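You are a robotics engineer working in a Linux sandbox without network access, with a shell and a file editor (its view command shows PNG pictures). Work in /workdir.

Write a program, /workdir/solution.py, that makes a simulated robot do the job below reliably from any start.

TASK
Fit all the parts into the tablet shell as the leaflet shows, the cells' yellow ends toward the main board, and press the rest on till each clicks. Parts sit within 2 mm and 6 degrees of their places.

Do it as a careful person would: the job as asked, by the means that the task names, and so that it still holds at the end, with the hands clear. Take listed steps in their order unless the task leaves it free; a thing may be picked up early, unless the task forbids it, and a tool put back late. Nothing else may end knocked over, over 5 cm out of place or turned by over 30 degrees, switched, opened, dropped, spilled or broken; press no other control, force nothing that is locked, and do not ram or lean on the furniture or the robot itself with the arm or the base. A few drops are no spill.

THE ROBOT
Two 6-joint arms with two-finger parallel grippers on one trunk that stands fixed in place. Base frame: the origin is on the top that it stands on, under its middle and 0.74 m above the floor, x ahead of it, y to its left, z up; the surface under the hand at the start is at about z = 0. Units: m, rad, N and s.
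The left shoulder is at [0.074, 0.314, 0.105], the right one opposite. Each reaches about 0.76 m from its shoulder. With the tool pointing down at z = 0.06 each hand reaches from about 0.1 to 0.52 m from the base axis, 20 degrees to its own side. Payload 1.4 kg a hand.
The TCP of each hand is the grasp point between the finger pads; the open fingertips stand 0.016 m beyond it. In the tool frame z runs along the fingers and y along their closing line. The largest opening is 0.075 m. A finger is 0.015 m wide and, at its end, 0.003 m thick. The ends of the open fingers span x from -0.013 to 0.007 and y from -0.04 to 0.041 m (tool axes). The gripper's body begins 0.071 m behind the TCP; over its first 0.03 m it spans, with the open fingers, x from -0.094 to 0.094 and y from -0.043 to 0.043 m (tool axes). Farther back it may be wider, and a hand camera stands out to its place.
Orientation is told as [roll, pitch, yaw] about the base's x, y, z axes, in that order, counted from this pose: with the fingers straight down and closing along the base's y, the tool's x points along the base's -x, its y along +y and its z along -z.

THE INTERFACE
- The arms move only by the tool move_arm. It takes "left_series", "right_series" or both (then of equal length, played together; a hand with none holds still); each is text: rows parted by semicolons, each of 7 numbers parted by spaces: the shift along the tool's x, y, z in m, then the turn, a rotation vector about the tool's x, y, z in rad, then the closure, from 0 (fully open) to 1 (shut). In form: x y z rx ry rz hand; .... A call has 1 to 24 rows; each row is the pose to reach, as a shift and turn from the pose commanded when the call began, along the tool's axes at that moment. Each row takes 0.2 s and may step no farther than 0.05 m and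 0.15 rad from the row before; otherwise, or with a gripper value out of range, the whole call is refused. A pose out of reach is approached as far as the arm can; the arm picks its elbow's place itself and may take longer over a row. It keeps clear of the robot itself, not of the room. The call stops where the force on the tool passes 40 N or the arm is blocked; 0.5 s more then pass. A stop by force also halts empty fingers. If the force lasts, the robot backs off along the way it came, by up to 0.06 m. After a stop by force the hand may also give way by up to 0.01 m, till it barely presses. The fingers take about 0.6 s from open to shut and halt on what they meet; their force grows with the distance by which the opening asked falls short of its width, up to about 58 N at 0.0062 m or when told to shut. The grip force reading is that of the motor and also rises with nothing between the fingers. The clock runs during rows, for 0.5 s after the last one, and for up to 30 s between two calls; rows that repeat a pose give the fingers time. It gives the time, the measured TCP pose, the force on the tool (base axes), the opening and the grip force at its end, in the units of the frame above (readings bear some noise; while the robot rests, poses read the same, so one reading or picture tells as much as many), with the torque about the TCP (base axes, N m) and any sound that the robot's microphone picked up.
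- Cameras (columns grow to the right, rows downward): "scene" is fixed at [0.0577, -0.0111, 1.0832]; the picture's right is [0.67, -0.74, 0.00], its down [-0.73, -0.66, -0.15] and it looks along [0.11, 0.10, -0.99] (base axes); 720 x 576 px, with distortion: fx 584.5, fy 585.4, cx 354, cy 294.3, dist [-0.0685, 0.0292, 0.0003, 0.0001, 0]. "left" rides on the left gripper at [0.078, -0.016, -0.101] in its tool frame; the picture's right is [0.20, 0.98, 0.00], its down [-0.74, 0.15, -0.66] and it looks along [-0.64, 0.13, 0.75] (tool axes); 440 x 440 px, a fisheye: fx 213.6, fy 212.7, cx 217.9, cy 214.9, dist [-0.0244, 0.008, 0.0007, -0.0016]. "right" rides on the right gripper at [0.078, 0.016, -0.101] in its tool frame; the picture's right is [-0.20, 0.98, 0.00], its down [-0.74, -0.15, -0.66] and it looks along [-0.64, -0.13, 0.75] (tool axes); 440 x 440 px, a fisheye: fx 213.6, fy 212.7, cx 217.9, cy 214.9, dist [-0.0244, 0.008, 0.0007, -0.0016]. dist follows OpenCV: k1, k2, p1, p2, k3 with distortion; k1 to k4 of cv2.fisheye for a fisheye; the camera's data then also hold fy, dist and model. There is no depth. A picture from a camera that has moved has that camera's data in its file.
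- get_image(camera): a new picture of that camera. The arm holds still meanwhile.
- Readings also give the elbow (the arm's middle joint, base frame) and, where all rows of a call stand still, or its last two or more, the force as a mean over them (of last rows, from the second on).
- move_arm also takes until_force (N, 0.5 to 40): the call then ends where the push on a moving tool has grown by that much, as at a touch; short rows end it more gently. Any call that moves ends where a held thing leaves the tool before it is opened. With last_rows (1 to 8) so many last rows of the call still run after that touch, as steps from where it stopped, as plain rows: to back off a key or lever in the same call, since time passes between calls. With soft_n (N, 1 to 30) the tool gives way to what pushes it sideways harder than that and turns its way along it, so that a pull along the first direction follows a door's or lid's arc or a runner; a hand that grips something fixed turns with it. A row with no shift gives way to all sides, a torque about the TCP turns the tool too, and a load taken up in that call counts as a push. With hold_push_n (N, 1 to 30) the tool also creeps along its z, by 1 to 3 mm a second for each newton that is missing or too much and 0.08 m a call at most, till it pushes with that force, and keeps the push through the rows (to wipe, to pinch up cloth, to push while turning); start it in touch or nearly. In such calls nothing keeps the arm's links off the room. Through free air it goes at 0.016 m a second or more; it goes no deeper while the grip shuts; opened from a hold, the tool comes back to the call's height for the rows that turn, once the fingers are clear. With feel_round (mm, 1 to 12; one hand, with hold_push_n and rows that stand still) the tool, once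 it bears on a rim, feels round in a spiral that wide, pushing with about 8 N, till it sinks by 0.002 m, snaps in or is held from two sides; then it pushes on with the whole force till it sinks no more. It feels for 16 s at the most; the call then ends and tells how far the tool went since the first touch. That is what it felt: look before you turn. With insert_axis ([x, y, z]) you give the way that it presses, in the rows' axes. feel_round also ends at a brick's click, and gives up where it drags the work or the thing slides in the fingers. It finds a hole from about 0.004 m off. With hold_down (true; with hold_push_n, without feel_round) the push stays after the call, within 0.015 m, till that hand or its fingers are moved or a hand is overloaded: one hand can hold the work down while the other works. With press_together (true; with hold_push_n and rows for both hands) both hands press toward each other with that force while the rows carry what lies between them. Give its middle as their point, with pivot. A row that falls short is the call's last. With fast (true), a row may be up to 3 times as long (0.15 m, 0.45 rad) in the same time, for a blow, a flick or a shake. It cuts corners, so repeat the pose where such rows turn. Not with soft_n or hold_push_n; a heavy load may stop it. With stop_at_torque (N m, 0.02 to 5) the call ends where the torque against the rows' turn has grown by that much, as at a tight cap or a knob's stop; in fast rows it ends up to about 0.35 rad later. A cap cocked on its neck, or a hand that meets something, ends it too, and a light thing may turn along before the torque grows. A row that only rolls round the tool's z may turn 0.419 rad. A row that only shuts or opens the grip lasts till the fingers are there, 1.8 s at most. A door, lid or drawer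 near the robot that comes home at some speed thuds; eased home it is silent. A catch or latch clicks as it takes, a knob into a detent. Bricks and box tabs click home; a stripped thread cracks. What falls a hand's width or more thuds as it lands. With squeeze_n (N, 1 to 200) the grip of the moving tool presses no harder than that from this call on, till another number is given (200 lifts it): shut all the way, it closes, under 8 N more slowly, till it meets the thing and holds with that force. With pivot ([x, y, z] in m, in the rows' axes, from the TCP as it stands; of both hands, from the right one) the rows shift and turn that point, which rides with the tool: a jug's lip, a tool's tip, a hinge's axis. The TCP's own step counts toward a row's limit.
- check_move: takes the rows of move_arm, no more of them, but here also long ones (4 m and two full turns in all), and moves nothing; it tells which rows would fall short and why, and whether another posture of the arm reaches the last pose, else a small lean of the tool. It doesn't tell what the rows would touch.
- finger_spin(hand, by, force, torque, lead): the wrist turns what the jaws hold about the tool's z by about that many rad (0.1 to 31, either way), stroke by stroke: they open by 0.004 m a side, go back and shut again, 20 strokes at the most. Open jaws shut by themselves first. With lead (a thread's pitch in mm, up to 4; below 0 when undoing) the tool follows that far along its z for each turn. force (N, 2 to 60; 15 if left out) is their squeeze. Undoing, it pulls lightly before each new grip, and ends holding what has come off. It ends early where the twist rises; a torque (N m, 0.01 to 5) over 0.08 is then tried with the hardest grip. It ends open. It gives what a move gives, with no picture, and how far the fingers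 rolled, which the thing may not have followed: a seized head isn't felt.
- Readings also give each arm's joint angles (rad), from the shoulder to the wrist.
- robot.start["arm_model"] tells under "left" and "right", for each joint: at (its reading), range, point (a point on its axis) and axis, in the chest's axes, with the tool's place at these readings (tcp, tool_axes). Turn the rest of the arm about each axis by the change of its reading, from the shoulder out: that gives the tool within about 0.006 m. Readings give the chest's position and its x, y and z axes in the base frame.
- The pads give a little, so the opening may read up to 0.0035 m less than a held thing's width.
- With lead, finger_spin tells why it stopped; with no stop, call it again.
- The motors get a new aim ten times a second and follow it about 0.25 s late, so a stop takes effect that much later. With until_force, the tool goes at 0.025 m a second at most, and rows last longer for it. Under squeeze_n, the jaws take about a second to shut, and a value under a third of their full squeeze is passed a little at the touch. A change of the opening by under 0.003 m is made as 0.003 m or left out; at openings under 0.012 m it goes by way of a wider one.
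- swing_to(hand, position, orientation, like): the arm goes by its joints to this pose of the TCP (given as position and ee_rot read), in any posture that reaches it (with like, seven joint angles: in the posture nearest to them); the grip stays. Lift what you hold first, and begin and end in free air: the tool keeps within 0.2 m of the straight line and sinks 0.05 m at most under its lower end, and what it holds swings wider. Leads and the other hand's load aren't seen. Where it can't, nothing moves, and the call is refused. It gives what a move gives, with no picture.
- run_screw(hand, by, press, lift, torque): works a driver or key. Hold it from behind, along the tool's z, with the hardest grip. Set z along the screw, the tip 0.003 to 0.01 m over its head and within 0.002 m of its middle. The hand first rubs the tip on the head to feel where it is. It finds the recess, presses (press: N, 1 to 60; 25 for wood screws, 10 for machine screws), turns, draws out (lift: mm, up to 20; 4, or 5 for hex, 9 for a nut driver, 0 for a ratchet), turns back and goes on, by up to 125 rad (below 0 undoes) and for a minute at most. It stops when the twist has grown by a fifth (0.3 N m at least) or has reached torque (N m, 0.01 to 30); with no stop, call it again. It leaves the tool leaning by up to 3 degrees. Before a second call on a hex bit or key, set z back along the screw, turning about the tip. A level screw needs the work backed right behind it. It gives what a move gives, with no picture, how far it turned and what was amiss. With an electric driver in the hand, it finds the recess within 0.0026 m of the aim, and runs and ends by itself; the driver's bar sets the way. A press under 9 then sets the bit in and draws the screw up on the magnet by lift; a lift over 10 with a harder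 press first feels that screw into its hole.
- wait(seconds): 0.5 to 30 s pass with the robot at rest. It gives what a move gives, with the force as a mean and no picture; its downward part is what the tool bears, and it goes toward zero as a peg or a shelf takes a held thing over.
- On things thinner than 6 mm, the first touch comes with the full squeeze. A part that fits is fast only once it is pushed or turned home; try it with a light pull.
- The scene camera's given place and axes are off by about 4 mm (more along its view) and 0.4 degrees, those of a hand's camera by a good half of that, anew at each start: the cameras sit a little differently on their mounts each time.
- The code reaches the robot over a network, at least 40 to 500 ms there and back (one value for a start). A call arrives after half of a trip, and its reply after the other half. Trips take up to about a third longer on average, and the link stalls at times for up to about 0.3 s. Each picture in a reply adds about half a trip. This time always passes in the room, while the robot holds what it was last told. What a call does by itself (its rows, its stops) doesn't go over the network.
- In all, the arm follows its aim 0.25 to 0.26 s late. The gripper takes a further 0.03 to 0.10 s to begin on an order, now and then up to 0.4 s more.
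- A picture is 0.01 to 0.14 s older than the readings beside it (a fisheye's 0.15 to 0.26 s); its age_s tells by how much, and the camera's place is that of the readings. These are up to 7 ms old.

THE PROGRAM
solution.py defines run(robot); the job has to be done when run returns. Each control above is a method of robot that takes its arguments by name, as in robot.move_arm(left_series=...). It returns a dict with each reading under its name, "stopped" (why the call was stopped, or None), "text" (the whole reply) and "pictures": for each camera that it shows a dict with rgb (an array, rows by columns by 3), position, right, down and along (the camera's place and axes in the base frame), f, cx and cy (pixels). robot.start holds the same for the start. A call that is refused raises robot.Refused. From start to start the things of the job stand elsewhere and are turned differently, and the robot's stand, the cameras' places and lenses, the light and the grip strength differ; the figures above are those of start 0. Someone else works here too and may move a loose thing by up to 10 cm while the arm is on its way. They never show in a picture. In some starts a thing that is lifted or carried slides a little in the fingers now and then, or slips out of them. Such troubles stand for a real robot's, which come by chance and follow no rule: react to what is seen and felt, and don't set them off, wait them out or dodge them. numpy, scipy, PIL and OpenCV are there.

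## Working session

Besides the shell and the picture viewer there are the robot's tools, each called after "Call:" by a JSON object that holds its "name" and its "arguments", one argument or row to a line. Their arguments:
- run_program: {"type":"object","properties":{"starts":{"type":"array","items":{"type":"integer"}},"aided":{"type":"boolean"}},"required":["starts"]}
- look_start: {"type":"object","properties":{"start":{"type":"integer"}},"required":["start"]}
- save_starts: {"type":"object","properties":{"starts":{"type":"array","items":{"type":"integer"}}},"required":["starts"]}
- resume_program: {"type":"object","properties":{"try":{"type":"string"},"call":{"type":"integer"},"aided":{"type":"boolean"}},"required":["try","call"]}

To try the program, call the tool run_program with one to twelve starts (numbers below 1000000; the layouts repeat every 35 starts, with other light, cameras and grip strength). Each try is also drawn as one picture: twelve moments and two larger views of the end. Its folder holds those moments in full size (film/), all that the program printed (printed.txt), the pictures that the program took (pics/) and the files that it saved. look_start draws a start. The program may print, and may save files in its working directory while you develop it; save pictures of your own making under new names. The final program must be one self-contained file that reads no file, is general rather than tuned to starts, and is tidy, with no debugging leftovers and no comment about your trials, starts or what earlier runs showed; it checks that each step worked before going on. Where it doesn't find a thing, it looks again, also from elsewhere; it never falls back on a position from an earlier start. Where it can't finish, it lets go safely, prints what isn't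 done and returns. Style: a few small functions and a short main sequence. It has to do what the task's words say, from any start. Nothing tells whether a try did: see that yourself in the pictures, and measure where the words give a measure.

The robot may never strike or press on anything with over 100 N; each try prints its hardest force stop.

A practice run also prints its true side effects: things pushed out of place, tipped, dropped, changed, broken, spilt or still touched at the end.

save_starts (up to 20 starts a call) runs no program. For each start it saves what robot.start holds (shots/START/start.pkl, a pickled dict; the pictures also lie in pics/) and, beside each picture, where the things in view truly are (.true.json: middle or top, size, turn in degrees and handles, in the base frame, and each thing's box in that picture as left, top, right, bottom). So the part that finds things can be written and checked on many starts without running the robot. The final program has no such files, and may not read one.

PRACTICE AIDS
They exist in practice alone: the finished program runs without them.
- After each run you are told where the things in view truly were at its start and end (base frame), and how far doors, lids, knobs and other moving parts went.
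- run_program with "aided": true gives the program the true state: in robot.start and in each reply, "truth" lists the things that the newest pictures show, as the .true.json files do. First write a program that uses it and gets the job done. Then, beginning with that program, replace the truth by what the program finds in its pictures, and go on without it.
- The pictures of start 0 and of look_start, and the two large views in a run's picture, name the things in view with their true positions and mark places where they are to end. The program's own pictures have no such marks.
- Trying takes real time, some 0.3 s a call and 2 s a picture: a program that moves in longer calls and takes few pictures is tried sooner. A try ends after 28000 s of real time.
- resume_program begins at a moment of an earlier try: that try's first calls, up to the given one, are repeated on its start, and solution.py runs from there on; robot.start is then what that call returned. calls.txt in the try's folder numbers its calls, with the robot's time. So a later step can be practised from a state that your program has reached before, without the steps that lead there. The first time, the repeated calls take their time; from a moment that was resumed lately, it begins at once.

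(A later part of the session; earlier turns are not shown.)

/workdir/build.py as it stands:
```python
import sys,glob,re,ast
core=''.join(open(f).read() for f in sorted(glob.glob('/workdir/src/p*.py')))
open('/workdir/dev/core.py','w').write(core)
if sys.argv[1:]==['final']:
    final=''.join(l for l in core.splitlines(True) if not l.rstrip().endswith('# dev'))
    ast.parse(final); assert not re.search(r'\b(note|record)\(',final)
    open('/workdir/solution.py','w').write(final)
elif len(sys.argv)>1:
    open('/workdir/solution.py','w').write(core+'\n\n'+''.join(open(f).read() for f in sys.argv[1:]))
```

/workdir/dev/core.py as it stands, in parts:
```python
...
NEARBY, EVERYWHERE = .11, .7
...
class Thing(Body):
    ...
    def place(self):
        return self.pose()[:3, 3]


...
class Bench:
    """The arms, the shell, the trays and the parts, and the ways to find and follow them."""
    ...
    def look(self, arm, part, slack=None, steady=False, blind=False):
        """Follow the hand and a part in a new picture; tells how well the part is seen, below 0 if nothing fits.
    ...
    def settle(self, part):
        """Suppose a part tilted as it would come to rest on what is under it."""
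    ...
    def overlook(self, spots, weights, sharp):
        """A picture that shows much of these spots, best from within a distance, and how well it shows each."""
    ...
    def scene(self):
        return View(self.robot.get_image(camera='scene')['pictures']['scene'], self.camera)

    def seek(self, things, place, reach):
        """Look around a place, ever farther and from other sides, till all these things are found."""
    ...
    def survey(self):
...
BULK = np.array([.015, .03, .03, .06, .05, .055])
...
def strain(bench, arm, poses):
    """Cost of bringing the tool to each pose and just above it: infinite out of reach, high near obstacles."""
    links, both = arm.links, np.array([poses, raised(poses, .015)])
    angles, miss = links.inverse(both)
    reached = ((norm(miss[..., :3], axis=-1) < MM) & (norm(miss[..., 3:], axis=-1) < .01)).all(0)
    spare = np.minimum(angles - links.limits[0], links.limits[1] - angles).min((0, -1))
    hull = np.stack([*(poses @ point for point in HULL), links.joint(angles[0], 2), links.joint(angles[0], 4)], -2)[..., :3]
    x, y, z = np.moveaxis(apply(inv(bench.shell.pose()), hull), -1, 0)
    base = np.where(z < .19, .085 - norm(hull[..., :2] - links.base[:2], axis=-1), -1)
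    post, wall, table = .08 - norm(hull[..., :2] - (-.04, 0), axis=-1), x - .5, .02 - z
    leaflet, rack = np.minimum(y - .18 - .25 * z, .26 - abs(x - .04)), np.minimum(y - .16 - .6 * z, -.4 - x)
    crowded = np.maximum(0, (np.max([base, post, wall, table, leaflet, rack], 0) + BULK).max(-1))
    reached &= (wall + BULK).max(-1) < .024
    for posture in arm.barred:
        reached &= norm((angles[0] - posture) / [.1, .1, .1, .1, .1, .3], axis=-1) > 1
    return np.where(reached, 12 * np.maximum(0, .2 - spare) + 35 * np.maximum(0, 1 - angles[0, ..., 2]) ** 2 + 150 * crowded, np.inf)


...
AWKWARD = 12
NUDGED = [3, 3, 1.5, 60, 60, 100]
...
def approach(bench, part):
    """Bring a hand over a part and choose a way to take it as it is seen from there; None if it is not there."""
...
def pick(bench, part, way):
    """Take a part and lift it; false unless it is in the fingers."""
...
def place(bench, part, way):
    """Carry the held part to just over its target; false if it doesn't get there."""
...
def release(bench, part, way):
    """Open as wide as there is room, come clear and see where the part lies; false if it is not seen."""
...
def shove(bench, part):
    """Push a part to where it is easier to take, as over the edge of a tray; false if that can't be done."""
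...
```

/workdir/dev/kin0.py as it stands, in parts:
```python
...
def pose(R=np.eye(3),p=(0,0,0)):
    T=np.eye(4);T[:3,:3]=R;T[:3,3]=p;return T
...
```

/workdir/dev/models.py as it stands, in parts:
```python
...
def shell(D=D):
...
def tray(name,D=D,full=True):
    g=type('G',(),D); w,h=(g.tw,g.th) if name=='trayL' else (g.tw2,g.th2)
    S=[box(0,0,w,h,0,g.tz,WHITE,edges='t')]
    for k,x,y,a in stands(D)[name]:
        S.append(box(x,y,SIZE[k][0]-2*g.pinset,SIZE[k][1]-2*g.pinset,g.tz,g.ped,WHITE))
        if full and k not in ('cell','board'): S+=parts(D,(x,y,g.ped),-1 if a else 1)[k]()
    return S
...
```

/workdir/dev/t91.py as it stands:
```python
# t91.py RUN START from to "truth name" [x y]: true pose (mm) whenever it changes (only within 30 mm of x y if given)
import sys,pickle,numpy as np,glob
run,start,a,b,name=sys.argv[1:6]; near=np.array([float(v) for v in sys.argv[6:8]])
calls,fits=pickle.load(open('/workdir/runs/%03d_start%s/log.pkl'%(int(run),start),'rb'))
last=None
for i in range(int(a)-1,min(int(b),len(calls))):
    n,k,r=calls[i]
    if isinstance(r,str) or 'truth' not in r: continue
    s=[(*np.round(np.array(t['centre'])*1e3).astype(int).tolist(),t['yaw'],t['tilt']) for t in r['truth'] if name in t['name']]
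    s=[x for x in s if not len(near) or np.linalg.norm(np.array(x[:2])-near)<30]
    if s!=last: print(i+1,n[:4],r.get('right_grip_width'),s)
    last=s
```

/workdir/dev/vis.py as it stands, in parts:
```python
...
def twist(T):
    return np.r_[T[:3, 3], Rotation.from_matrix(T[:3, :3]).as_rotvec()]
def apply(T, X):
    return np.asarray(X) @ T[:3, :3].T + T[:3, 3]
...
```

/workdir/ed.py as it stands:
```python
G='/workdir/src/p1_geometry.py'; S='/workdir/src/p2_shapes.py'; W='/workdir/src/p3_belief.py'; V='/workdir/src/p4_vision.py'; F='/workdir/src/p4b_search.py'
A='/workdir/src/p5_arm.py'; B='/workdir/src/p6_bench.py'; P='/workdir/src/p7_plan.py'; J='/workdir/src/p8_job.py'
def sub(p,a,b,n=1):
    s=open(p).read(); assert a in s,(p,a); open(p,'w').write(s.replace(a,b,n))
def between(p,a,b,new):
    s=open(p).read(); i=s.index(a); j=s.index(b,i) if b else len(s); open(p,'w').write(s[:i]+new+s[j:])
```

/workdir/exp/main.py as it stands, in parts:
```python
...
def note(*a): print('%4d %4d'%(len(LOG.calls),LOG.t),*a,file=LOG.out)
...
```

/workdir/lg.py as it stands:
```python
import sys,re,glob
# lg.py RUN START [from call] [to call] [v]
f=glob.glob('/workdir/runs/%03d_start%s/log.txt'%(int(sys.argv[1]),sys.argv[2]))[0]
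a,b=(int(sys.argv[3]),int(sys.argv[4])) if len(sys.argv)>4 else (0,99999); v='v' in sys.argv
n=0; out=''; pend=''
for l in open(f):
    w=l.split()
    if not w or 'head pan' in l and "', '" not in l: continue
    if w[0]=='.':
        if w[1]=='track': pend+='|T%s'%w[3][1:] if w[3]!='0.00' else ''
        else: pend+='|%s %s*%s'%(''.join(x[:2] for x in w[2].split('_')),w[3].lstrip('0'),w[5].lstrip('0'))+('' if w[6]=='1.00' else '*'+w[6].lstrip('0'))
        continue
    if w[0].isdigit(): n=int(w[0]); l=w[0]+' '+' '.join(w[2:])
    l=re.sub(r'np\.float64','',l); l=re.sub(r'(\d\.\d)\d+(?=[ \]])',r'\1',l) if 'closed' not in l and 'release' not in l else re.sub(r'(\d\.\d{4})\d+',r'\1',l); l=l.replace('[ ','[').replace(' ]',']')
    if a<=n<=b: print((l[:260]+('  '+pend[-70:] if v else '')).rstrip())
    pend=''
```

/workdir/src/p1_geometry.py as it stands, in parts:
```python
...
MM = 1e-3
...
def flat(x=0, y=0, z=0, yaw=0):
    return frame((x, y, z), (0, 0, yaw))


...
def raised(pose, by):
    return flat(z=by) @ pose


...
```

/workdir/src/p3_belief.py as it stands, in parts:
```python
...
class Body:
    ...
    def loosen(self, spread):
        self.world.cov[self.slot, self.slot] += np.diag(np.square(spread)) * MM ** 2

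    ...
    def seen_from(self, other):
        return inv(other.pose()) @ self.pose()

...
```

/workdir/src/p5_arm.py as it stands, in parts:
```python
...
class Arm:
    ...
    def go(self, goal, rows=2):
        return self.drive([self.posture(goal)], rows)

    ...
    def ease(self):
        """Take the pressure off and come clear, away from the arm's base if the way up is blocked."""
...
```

```bash
cd /workdir && python3 lg.py 036 312 905 1150 | grep -v "miss\|clasp\|PART" | cut -c1-140 | head -64; python3 dev/t91.py 036 312 905 1235 "copper heat spreader" | cut -c1-100 | head -20
```

```text
909 closed 0.0174 [0.22 -0.16 -0.37 -12.64 -2.36 3.5] plan z -3.5 [-1.1 0.7 0.5]
911 INJECT 0.59
914 drop False
917 lies [72.2 14.2 -4.9 -5.1 -12.1 -81.1]
917 plan 17.2 right lean 0.0 (0, 0, np.False_) True [-3. 54. 23.9]
930 closed 0.0004 [1.4 8.2 0.42 30.46 -8.51 -5.04] plan z 2.8 [0.6 -0.4 4.5]
934 lies [73.8 13.8 -5.3 -92.2 -17.4 -52.7]
934 plan 19.0 right lean 0.1 (0, 2, np.False_) True [-3. 54. 23.9]
951 closed 0.0211 [1.95 4.82 -7.79 -2.28 -21.36 7.1] plan z 4.8 [1.8 1. 7.1]
955 lies [72.6 12.4 -5.1 -296.6 24.3 -50.4]
955 plan 21.9 right lean 0.2 (0, 2, np.True_) True [-3. 54. 23.9]
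967 closed 0.0209 [1.15 2.1 -11.71 -12.15 -38.85 5.75] plan z 8.3 [1.5 2.3 11.6]
970 ! move_arm ['stopped in row 3 (right hand): the held thing left the tool; the commanded pose is now the measured one']
972 lies [73.4 17.0 -6.3 -286.5 17.9 -1.1]
972 plan 23.4 right lean 0.3 (1, 2, np.True_) True [-3. 54. 23.9]
984 closed 0.0207 [1.35 3.02 -8.65 4.95 -45.48 9.92] plan z 8.6 [1. 4. 12.9]
989 lies [74.7 17.1 -6.3 -234.5 21.9 -19.4]
989 plan 23.4 right lean -0.3 (2, 0, np.False_) True [-3. 54. 23.9]
1002 closed 0.0217 [1.14 1.61 -12.07 18.13 -23.2 4.19] plan z 8.6 [1.5 0.8 13.]
1006 lies [75.7 15.7 -5.2 -225.5 -2.9 -3.4]
1006 plan 21.0 right lean 0.0 (1, 2, np.False_) True [-3. 54. 23.9]
1015 laid [74.5 16.6 -4.5 -242.7 -8.1 -4.8]
1022 drag [-45. -0. -0.] [0.1 -28. 0.]
1026 lies [75.5 15.4 -4.5 -242.2 -1.6 -2.3]
1026 plan 20.6 right lean 0.0 (1, 2, np.False_) True [-3. 54. 23.9]
1034 laid [81.7 16.2 -4.4 -213.6 -10.9 -14.8]
1041 drag [-45. -0. -0.] [0. -21. 0.]
1045 lies [81.9 16.3 -4.4 -187.8 3.9 -7.2]
1045 plan 19.8 right lean -0.1 (1, 0, np.False_) True [-3. 54. 23.9]
1050 plan 19.3 right lean 0.0 (1, 0, np.False_) True [-3. 54. 23.9]
1064 closed 0.0251 [-0.23 0.69 -4.46 30.29 -7.48 -1.25] plan z 4.5 [0.5 -1. 15.2]
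1068 lies [82.9 16.9 -5.1 -6.8 -31.5 79.2]
1068 plan 19.7 right lean 0.2 (1, 0, np.True_) True [-3. 54. 23.9]
1082 closed 0.0168 [-0.73 -2.4 -3.89 31.93 10.05 -16.8] plan z 4.3 [-1.9 -3.3 14.6]
1084 ! move_arm ['stopped in row 3 (right hand): the held thing left the tool; the commanded pose is now the measured one']
1086 lies [82.6 14.2 -4.8 62.7 -12.2 58.9]
1086 plan 17.7 right lean 0.2 (0, 0, np.True_) True [-3. 54. 23.9]
1102 closed 0.0249 [1.07 0.4 -1.81 26.07 2.18 -7.5] plan z 2.8 [-0.3 -5.8 17.3]
1107 lies [82.0 15.9 -6.4 76.5 -0.3 -1.4]
1107 plan 19.4 right lean 0.0 (0, 0, np.False_) True [-3. 54. 23.9]
1119 closed 0.0061 [0.24 -3.88 -2.17 14.98 -1.18 -0.17] plan z 3.8 [-5.4 -0.1 16.7]
1123 lies [82.5 15.9 -6.8 33.8 -4.7 -0.9]
1123 plan 20.0 right lean 0.0 (4, 0, np.False_) True [-3. 54. 23.9]
1135 closed 0.0249 [-0.5 -0.36 -5.75 19.75 -14.57 2.59] plan z 4.1 [0.8 -1.5 15.5]
1139 lies [81.9 15.7 -7.0 1.6 -7.6 0.3]
1139 plan 20.6 right lean 0.0 (3, 0, np.False_) True [-3. 54. 23.9]
1147 lies [81.4 15.8 -7.1 2.4 -2.7 5.3]
1147 plan 20.8 right lean 0.2 (2, 0, np.True_) True [-3. 54. 23.9]
905 move 0.026 []
968 get_ None [(386, -481, 20, -90.0, 14)]
970 move 0.0 [(385, -482, 20, -91.0, 15)]
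976 get_ None []
985 get_ None [(386, -482, 20, -90.0, 14)]
986 move 0.0206 [(386, -482, 20, -90.0, 15)]
987 move 0.008 [(386, -482, 20, -90.0, 14)]
994 get_ None []
1152 get_ None [(386, -488, 20, -90.0, 14)]
1155 get_ None []
1161 get_ None [(386, -488, 20, -90.0, 14)]
1164 get_ None []
1177 get_ None [(386, -488, 20, -90.0, 14)]
1192 get_ None []
```

```bash
cd /workdir && python3 lg.py 036 307 274 880 | grep -v "miss\|clasp\|PART\|check_move\|settled" | awk '{ if ($2=="plan" && p=="plan") next; p=$2; print}' | cut -c1-150 | head -70; python3 dev/t91.py 036 307 274 880 "short shield can" | cut -c1-100 | grep -v "\[\]" | head -12
```

```text
274 INJECT 0.26
277 drop False
280 bare 0.4
378 found short can score 0.5 [-57.8 -206.2 -0.2] -158.66893298384622
378 lies [126.8 -411.1 -24.4 26.5 -3.6 -1181.9]
378 plan 9.8 right lean 0.2 (0, 0, np.True_) True [22. 54. 21.9]
424 late [0. -0.0 0.0 -0.0 0. 0.0]
469 found short can score 0.3 [390.0 -275.5 10.1] -95.0760821086384
469 lies [188.7 38.3 -10.8 106.8 -28.4 -71.6]
469 plan 16.1 right lean 0.1 (1, 0, np.False_) True [22. 54. 21.9]
477 laid [188.7 42.4 -10. 64.6 -22.4 -84.5]
482 drag [16. 0. 0.] [1.9 20.9 0.]
486 lies [185.7 42.0 -9.5 7.6 -34.5 -79.9]
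486 plan 2.8 right lean 0.0 (0, 2, np.False_) True [22. 54. 21.9]
504 closed 0.001 [1.26 -7.17 -5.3 -20.89 -10.05 2.54] plan z 0.1 [-0.2 0.1 5.9]
508 lies [186.3 42.5 -3.9 48.7 -122.3 -67.9]
508 plan 2.5 right lean 0.0 (1, 0, np.False_) True [22. 54. 21.9]
522 closed 0.0 [-11.18 0.67 -3.22 4.93 39.91 3.98] plan z -0.4 [1. 1.7 8.1]
526 lies [185.4 40.4 -6.1 -37.0 -92.0 -138.4]
526 plan 3.1 right lean 0.2 (0, 2, np.True_) True [22. 54. 21.9]
540 closed 0.0 [0.72 5.72 -3.23 34.55 -44.65 10.17] plan z -0.4 [-0.6 2.6 11.5]
545 lies [185.0 43.4 -5.7 -37.2 -98.3 -97.0]
545 plan 3.3 right lean 0.0 (0, 2, np.False_) True [22. 54. 21.9]
611 found short can score 0.3 [384.9 -331.2 13.4] -96.28792690281591
611 lies [244.3 34.4 -7.4 1.2 -16.8 -93.5]
611 plan 3.5 right lean 0.0 (0, 2, np.False_) True [22. 54. 21.9]
653 found short can score 0.4 [68.4 -207.6 0.4] 178.7349995518563
653 lies [125.9 -283.9 -23.4 44.4 23.3 -1576.7]
653 plan 11.3 left lean -0.3 (1, 0, np.False_) True [22. 54. 21.9]
715 found short can score 0.5 [63.6 -391.8 -0.2] 172.23375163319707
715 lies [310.1 -285.6 -24.1 -5.9 -0.8 -1689.9]
715 plan 16.3 right lean 0.2 (1, 0, np.True_) True [22. 54. 21.9]
756 found short can score 0.5 [-80.6 -358.0 2.3] 88.9599508263517
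756 lies [278.7 -430.4 -23.0 11.5 -470.9 3103.0]
756 plan 20.2 right lean 0.2 (0, 2, np.True_) True [22. 54. 21.9]
768 late [-0. -0.0 -0.0 0.0 -0. 0.]
771 lies [277.9 -432.8 -23.8 159.5 -424.2 3094.1]
771 plan 20.1 right lean 0.1 (0, 2, np.False_) True [22. 54. 21.9]
783 lies [277.2 -433.1 -21.3 -201.4 428.6 -3098.2]
783 plan 9.9 right lean 0.4 (0, 0, np.True_) True [22. 54. 21.9]
792 found short can score 0.5 [-72.1 -475.2 11.9] 86.44939420531581
792 lies [395.7 -420.1 -13.2 -24.2 124.9 3092.4]
792 plan 5.0 right lean 0.0 (1, 0, np.False_) True [22. 54. 21.9]
796 shifted [45.1 2.6 14.5 -527.8 -51.4 -24.9]
796 plan 9.2 right lean -0.3 (1, 0, np.False_) False [22. 54. 21.9]
818 closed 0.001 [-1.39 0.99 1.53 20.53 -19.97 1.02] plan z -1.8 [0.3 -0.4 -0.8]
821 lies [351.0 -421.2 0.2 28.6 -834.9 2994.2]
821 plan 12.3 right lean -0.4 (1, 0, np.False_) False [22. 54. 21.9]
833 closed 0.0 [-1.2 0.23 -0.83 -21.68 6.83 15.87] plan z -1.5 [1.4 0.9 -0.1]
836 lies [351.4 -420.1 1.4 52.7 -810.1 2989.4]
836 GAVEUP the short can does not stay in its seat
836 plan 1.8 right lean 0.0 (0, 0, np.False_) False [0. -13.3 22.9]
839 ! move_arm ['the right forearm leant on something, up to 24 N', 'stopped in row 10 (right hand): the arm was blocked; the commanded pose is now th
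845 ! move_arm ['the right forearm leant on something, up to 13 N', 'stopped in row 8 (right hand): the arm was blocked; the commanded pose is now the
850 ! move_arm ['the right forearm leant on something, up to 20 N', 'stopped in row 11 (right hand): the arm was blocked; the commanded pose is now th
855 ! move_arm ['the right forearm leant on something, up to 14 N', 'stopped in row 13 (right hand): the arm was blocked; the commanded pose is now th
860 ! move_arm ['the right forearm leant on something, up to 24 N', 'stopped in row 12 (right hand): the arm was blocked (forearm on something outside
866 ! move_arm ['the right forearm leant on something, up to 26 N', 'stopped in row 6 (right hand): the arm was blocked; the commanded pose is now the
871 ! move_arm ['the right forearm leant on something, up to 20 N', 'stopped in row 11 (right hand): the arm was blocked; the commanded pose is now th
877 found long ribbon score 0.7 [343.3 -379.6 11.5] -95.28728820891482
877 lies [315.3 61.1 -10.4 -17.3 7.8 -75.8]
877 plan 1.8 right lean 0.0 (0, 0, np.False_) False [0. -13.3 22.9]
274 move 0.0155 [(304, -249, 49, -94.0, 0)]
275 move 0.0155 [(306, -248, 63, -94.0, 0)]
276 move 0.0245 [(313, -241, 11, -71.0, 41)]
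540 move 0.0 [(312, -241, 11, -71.0, 40)]
541 move 0.0227 [(313, -241, 11, -71.0, 40)]
```

```bash
cd /workdir && python3 lg.py 036 312 432 830 | grep -v "miss\|clasp\|PART\|check_move" | awk '{ if ($2=="plan" && p=="plan") next; p=$2; print}' | cut -c1-130 | head -44; python3 dev/t91.py 036 312 432 830 "short ribbon" 0.3 -0.66| cut -c1-100 | grep -v "\[\]" | head -12; python3 lg.py 036 312 249 300 | grep -v "miss\|PART\|check_move" | cut -c1-130 | head -14
```

```text
432 INJECT 0.27
435 drop False
447 found short ribbon score 0.5 [260.5 -662.0 13.5] -4.47496432375044
447 lies [215.4 -77.7 -9.5 -9.4 18.5 1492.5]
447 plan 8.7 right lean 0.2 (1, 0, np.True_) False [-40. 25.4 22.9]
467 closed 0.0004 [-1.48 0.32 0.11 11.78 6.69 7.16] plan z 2.0 [0.1 0.2 0.]
470 lies [215.8 -78.2 -9.2 -288.7 -225.7 1503.5]
470 plan 1.9 right lean 0.0 (1, 0, np.False_) True [-40. 25.4 22.9]
474 shifted [-2.9 10.4 -0.3 45.7 36.9 -108.6]
474 shifted [-2.9 10.4 -0.5 42.7 35.8 -111.0]
474 plan 15.9 right lean 0.0 (1, 0, np.False_) True [-40. 25.4 22.9]
492 closed 0.0 [-0. -14.18 0.79 -63.85 -0.1 0.64] plan z 1.8 [0.7 0.3 7.2]
496 lies [205.6 -80.8 -13.4 -161.3 -36.3 1446.0]
496 plan 18.7 right lean 0.0 (1, 0, np.False_) True [-40. 25.4 22.9]
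514 closed 0.0 [2.59 -17.01 -2.35 -87.03 -1.17 4.36] plan z 3.6 [-0.2 -0.4 9.8]
518 lies [205.9 -80.4 -13.9 -136.5 -9.3 1482.8]
518 plan 20.0 right lean 0.2 (1, 2, np.True_) True [-40. 25.4 22.9]
533 closed 0.0 [1.8 -18.06 -2.02 -62.96 -51.07 -10.71] plan z 4.7 [-3.9 2.6 11.8]
537 lies [207.0 -78.1 -15.0 -32.9 -49.6 1559.3]
537 plan 20.3 right lean 0.0 (1, 2, np.False_) True [-40. 25.4 22.9]
551 closed 0.0 [2.98 -17.17 -4.36 -66.41 -42.44 -10.68] plan z 6.3 [-3.1 1.2 12.2]
556 lies [207.1 -77.8 -15.3 13.4 -45.3 1553.8]
556 plan 21.3 right lean 0.2 (1, 0, np.True_) True [-40. 25.4 22.9]
571 closed 0.0 [-0.92 -19.23 -2.16 -110.28 34.7 23.09] plan z 6.6 [1.4 -0.8 11.1]
574 ! move_arm ['right hand out of reach, approached as far as the arm can: row 2 (row 2: joint 4 at its end (1 is at the shoulder
576 lies [207.6 -79.3 -16.9 -28. 53.5 1544.2]
576 plan 24.0 right lean 0.1 (1, 2, np.False_) True [-40. 25.4 22.9]
593 closed 0.0 [2.14 -17.79 -6.22 -62.86 -45.54 -5.48] plan z 9.5 [-3.9 1.4 12.8]
598 lies [207.3 -78.6 -16.5 22.9 -5.2 1540.2]
598 plan 23.8 right lean 0.1 (1, 0, np.False_) True [-40. 25.4 22.9]
613 closed 0.0 [-0.36 -19.69 -4.6 -105.17 13.99 20.17] plan z 8.5 [-0.5 1.5 13.1]
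618 lies [207.5 -78.9 -17.3 -15.2 46.7 1549.4]
618 plan 24.5 right lean 0.2 (1, 2, np.True_) True [-40. 25.4 22.9]
633 closed 0.0146 [6.88 -16.77 -10.54 -43.45 -74.98 -15.44] plan z 10.5 [-3.9 0.4 11.8]
638 lies [208.0 -76.9 -18.1 45.1 17.4 1536.7]
638 plan 26.6 right lean 0.0 (1, 2, np.False_) True [-40. 25.4 22.9]
650 closed 0.0 [4.9 -22.36 -7.31 -74.17 -37.16 -6.98] plan z 11.0 [-3. 1.8 10.5]
654 lies [203.4 -78.0 -17.1 28.7 -9.0 1503.1]
654 plan 25.6 right lean 0.2 (1, 0, np.True_) True [-40. 25.4 22.9]
667 closed 0.0 [0.99 -23.82 -4.61 -126.98 20.92 23.25] plan z 9.6 [1.5 -2. 9.7]
671 lies [204. -78.3 -17.7 -19.6 40.5 1497.1]
671 plan 26.1 right lean 0.0 (1, 0, np.False_) True [-40. 25.4 22.9]
685 closed 0.0006 [1.15 -22.86 -6.18 -114.92 -6.6 3.21] plan z 9.9 [1. -0.8 11.]
689 lies [204.1 -78.2 -17.6 -33.9 45.4 1492.5]
249 INJECT 0.00
251 drop False
254 lies [171.3 -24.0 -10.1 3.2 -2.8 -139.8]
254 plan 6.2 right lean -0.1 (0, 0, np.False_) False [22. 54. 21.9]
270 closed 0.0 [-0.18 0.9 -0.78 3.92 -1.77 6.31] plan z 1.2 [0.3 -2. -0.3]
273 lies [169.3 -23.6 -7.7 -9.2 2.8 -180.9]
273 plan 2.1 right lean 0.0 (1, 0, np.False_) True [22. 54. 21.9]
289 closed 0.0215 [2.11 1.53 -7.45 19.4 -19.23 -0.72] plan z -1.0 [-0.2 -0.1 5.]
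290 clasp [0.1 -1.4 6.7 -18.1 20.1 -0.2]
294 in hand [0.08 -1.46 6.61 -12.84 22.22 -2.26] release 0.0092 0.16
```

```bash
cd /workdir && grep -n "def seek" -A22 src/p6_bench.py; grep -n "def search" -A40 src/p4b_search.py | head -60
```

```text
270:    def seek(self, things, place, reach):
271-        """Look around a place, ever farther and from other sides, till all these things are found."""
272-        grid = itertools.product(np.arange(0, .56, .025), np.arange(-.9, .7, .025), [.01])
273-        spots = np.array([spot for spot in grid if self.allowed(things[0], spot)])
274-        unseen, size = 1, min(thing.radius for thing in things)
275-        for k in range(30):
276-            weights = unseen / (1 + (norm(spots - place, axis=1) / reach) ** 2) ** 3
277-            view, shown = (self.scene(), 0) if k % 5 == 0 and size > .04 else self.overlook(spots, weights, .17 + 3 * size)
278-            eye, unseen, reach = view.camera.pose()[:3, 3], unseen * (1 - .85 * shown), min(EVERYWHERE, 1.15 * reach)
279-            area = min((place, reach), (eye, 1.3 * eye[2]), key=lambda area: area[1])
280-            for thing in things if self.orient(view) else []:
281-                if not thing.found:
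282-                    self.find(thing, view, *area, np.clip(FOUND + .05 - k / 100, .35, FOUND))
283-            if all(thing.found for thing in things):
284-                return
285-        raise Unfinished(f'the {next(thing.name for thing in things if not thing.found)} is not found')
286-
287-    def survey(self):
288-        for arm in self.arms:
289-            arm.sync()
290-            fit(self.world, arm.view(), arm.fingers, arm.fingers)
291-        self.seek([self.shell], np.array([.28, -.15, 0]), .4)
292-        self.orient(self.scene())
33:def search(view, solids, centre, reach, pitch, height, yaws=(0, 2 * np.pi), most=20):
34-    """The likeliest level poses of a shape within reach of a place, by its edges and colours."""
35-    top = max(solid.offsets[0] for solid in solids)
36-    size = max(norm(solid.corners[:, :2], axis=1).max() for solid in solids)
37-    reach = round((reach + size) / pitch) * pitch
38-    image, shown = top_view(view, centre, reach, pitch, height + top)
39-    scale, shape = np.float32([1, 2, 2]), [fft.next_fast_len(len(image), True)] * 2
40-    spectrum = lambda layers: fft.rfft2(np.moveaxis(layers, 2, 0).astype(np.float32), shape)
41-    layers = np.dstack([directions(image), image * scale, ((image * scale) ** 2).sum(2), shown]) * shown[..., None]
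42-    layers, best, angle = spectrum(layers), np.full(shape, -9.), np.zeros(shape)
43-    for yaw in np.arange(*yaws, min(.2, 1.6 * pitch / size)):
44-        colour, weight, lines = stencil(solids, yaw, pitch)
45-        colour, half = colour * scale, len(weight) // 2
46-        own = spectrum(np.dstack([lines / norm(lines, axis=2).sum(), colour * weight[..., None], weight,
47-                                  (colour ** 2).sum(2) * weight])).conj()
48-        both = own * layers
49-        sums = [both[:2].sum(0), both[2:5].sum(0), both[5], both[6], own[5] * layers[6]]
50-        edges, cross, seen, drawn, share = np.roll(fft.irfft2(np.array(sums), shape), (half, half), (1, 2))
51-        light = np.clip(cross / np.maximum(drawn, 1), .6, 1.5)
52-        cost = np.maximum(0, seen / light ** 2 - 2 * cross / light + drawn) / np.maximum(share, .01)
53-        score = edges - cost / (cost + 1500) - (share < .5)
54-        angle[score > best], best = yaw, np.maximum(score, best)
55-    peaks = np.argwhere((best == cv2.dilate(best, np.ones((7, 7)))) & (best > -.6))
56-    peaks = sorted(map(tuple, peaks), key=lambda peak: -best[peak])[:most]
57-    return [(best[v, u], flat(centre[0] + u * pitch - reach, centre[1] + v * pitch - reach, height, angle[v, u]))
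58-            for v, u in peaks]
```

```bash
cd /workdir && python3 - <<'E'
from ed import *
between(B,"        unseen, size = 1, min(","            area = min(",'''        unseen, size, distance = 1, min(thing.radius for thing in things), norm(spots - place, axis=1)
        for k in range(30):
            weights = unseen * ((distance < reach + .03) / (1 + (distance / reach) ** 2) ** 3 + 1e-12)
            view, shown = (self.scene(), 0) if k % 5 == 0 and size > .04 else self.overlook(spots, weights, .17 + 3 * size)
            eye, unseen = view.camera.pose()[:3, 3], unseen * (1 - .85 * shown)
''')
sub(B,"""            if all(thing.found for thing in things):
                return
        raise""","""            if all(thing.found for thing in things):
                return
            reach = min(1.15 * reach, EVERYWHERE if size > .04 else 1.4 * NEARBY)
        raise""")
sub(P,"""    reached &= (wall + BULK).max(-1) < .024
""","""    reached &= (wall + BULK).max(-1) < .024
    reached &= (links.sense * angles[0, ..., 0] > -np.pi / 2) | (apply(inv(bench.shell.pose()), links.base)[0] < .25)
""")
E
cat > exp/shove.py <<'E'
def job(robot):
    bench=Bench(robot); bench.survey(); tray=bench.trays[1]
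    for name,spots in [('spreader',[(-25,58,0),(-25,19,0),(35,-25,80),(-10,65,10)]),('short ribbon',[(40,-35,0),(35,20,60),(-20,-45,90)]),('long ribbon',[(42,30,0),(0,-45,90)]),('short can',[(40,-20,20),(35,30,0)])]:
        part=[p for p in bench.parts if p.name==name][0]
        for spot in spots+[None]:
            for attempt in range(6):
                note('PART',name,attempt)
                way=approach(bench,part)
                if not way:
                    part.found=False; bench.seek([part],part.place(),NEARBY); continue
                if way.cost>AWKWARD and shove(bench,part): continue
                if not way.arm: continue
                if pick(bench,part,way): break
                part.failed.append(way.mark)
                if not way.arm.go(raised(part.pose()@way.grip,.03)): way.arm.ease()
                part.loosen([2,2,.5,30,30,60])
            else:
                note('RESULT',name,'failed',(part.seen_from(tray)[:3,3]*1e3).round()); break
            note('RESULT',name,'attempts',attempt+1,'next',spot); part.failed=[]
            if spot is None: spot=dict(spreader=(-25,38,0),**{'short ribbon':(18,-80.5,0),'long ribbon':(66,55,0),'short can':(-55,-12,0)})[name]+(12,)
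            target=lambda yaw: tray.seen_from(bench.shell)@flat(spot[0]*MM,spot[1]*MM,(spot+(5.2,))[3]*MM,np.radians(spot[2]+yaw))
            t=min((target(0),target(180)),key=lambda t: strain(bench,way.arm,(bench.shell.pose()@t@way.grip)[None])[0]+norm(twist(inv(part.pose())@bench.shell.pose()@t)[3:]))
            way=way._replace(target=t); place(bench,part,way); release(bench,part,way)
            if len(spot)==3: bench.settle(part); bench.look(way.arm,part,NUDGED)
E
python3 build.py exp/main.py exp/shove.py; cd dev; python3 - <<'E'
from t26 import *
B=bench(0); print([(a.links.sense,a.links.base) for a in B.arms])
E
time python3 t26.py "range(35)" 2>&1 | awk '{s=$1; for(i=3;i<=NF;i++){ if ($i ~ /INF/ || $i ~ /[LR](9|1[0-9]|2[0-9])/) s=s" "$i}; print s}' | tr '\n' ';'
```

```text
[(np.float64(-1.0), array([0.06, 0.3 , 0.06])), (np.float64(1.0), array([ 0.06, -0.3 ,  0.06]))]
0;1;2;3;4;5 lori:R11/0.5;6 ce:R9/0.3;7;8;9;10;11;12;13;14;15;16;17;18;19 lori:R9/0.6;20 mabo:R9h2s/0.4;21;22;23;24;25;26;27;28 mo:L9/0.3;29;30;31;32 lori:R9/0.6;33;34;
real	2m19.431s
user	2m17.259s
sys	0m0.449s
```

```bash
cd /workdir && ls && wc -l src/* && cat exp/shove.py && cat exp/main.py
```

```text
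bak
build.py
dev
ed.py
exp
lg.py
ls.py
pics
runs
shots
solution.py
src
st.py
start0
tab.py
v
  103 src/p1_geometry.py
  143 src/p2_shapes.py
   77 src/p3_belief.py
  281 src/p4_vision.py
   58 src/p4b_search.py
  276 src/p5_arm.py
  295 src/p6_bench.py
  177 src/p7_plan.py
  348 src/p8_job.py
 1758 total
def job(robot):
    bench=Bench(robot); bench.survey(); tray=bench.trays[1]
    for name,spots in [('spreader',[(-25,58,0),(-25,19,0),(35,-25,80),(-10,65,10)]),('short ribbon',[(40,-35,0),(35,20,60),(-20,-45,90)]),('long ribbon',[(42,30,0),(0,-45,90)]),('short can',[(40,-20,20),(35,30,0)])]:
        part=[p for p in bench.parts if p.name==name][0]
        for spot in spots+[None]:
            for attempt in range(6):
                note('PART',name,attempt)
                way=approach(bench,part)
                if not way:
                    part.found=False; bench.seek([part],part.place(),NEARBY); continue
                if way.cost>AWKWARD and shove(bench,part): continue
                if not way.arm: continue
                if pick(bench,part,way): break
                part.failed.append(way.mark)
                if not way.arm.go(raised(part.pose()@way.grip,.03)): way.arm.ease()
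                part.loosen([2,2,.5,30,30,60])
            else:
                note('RESULT',name,'failed',(part.seen_from(tray)[:3,3]*1e3).round()); break
            note('RESULT',name,'attempts',attempt+1,'next',spot); part.failed=[]
            if spot is None: spot=dict(spreader=(-25,38,0),**{'short ribbon':(18,-80.5,0),'long ribbon':(66,55,0),'short can':(-55,-12,0)})[name]+(12,)
            target=lambda yaw: tray.seen_from(bench.shell)@flat(spot[0]*MM,spot[1]*MM,(spot+(5.2,))[3]*MM,np.radians(spot[2]+yaw))
            t=min((target(0),target(180)),key=lambda t: strain(bench,way.arm,(bench.shell.pose()@t@way.grip)[None])[0]+norm(twist(inv(part.pose())@bench.shell.pose()@t)[3:]))
            way=way._replace(target=t); place(bench,part,way); release(bench,part,way)
            if len(spot)==3: bench.settle(part); bench.look(way.arm,part,NUDGED)
import pickle,traceback,os
np.set_printoptions(precision=2,suppress=True,linewidth=220)
class Logged:
    def __init__(s,robot): s.robot=robot; s.start=robot.start; s.Refused=robot.Refused; s.calls=[]; s.t=0; s.fits=[]; s.out=open('log.txt','w',buffering=1)
    def __getattr__(s,name):
        def call(**k):
            try: r=getattr(s.robot,name)(**k)
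            except s.Refused as e: s.calls.append((name,k,str(e))); raise
            s.t=r.get('t',s.t); s.calls.append((name,k,{a:b for a,b in r.items() if a!='pictures'}))
            for p in r.get('pictures',{}).values(): p['call']=len(s.calls)
            x=[l for l in r['text'].split('\n') if l and not l.startswith(('left_','right_','chest','t:','taken')) and 'joints allow' not in l and 'went since' not in l and l!='heard: snap' and not l.startswith(('every row','stops so far','head pan','hardest press'))]
            if x: note('   !',name,str(x)[:300])
            return r
        return call
def note(*a): print('%4d %4d'%(len(LOG.calls),LOG.t),*a,file=LOG.out)
def record(what,view,sk,name,*a):
    if sk is None: return
    LOG.fits.append((what,{k:v for k,v in view.picture.items() if k!='rgb'},view.camera.gain,view.camera.pose(),name,a,[(getattr(b,'name','finger'),b.slot.start,b.pose(),getattr(b.parent,'name',None if b.parent is None else 'tool'),b.local) for b in sk.bodies]))
    LOG.last=LOG.__dict__.get('last',[]); print('            .',what,str(name).replace(' ','_'),*['%.2f'%x if abs(x)<1.01 else '%.0f'%x for x in a],file=LOG.out)
job=run
def run(robot):
    global LOG; LOG=Logged(robot)
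    try: job(LOG)
    except Exception: note(traceback.format_exc())
    finally: note('END cpu',time.process_time()); pickle.dump((LOG.calls,LOG.fits),open('log.pkl','wb'))
```

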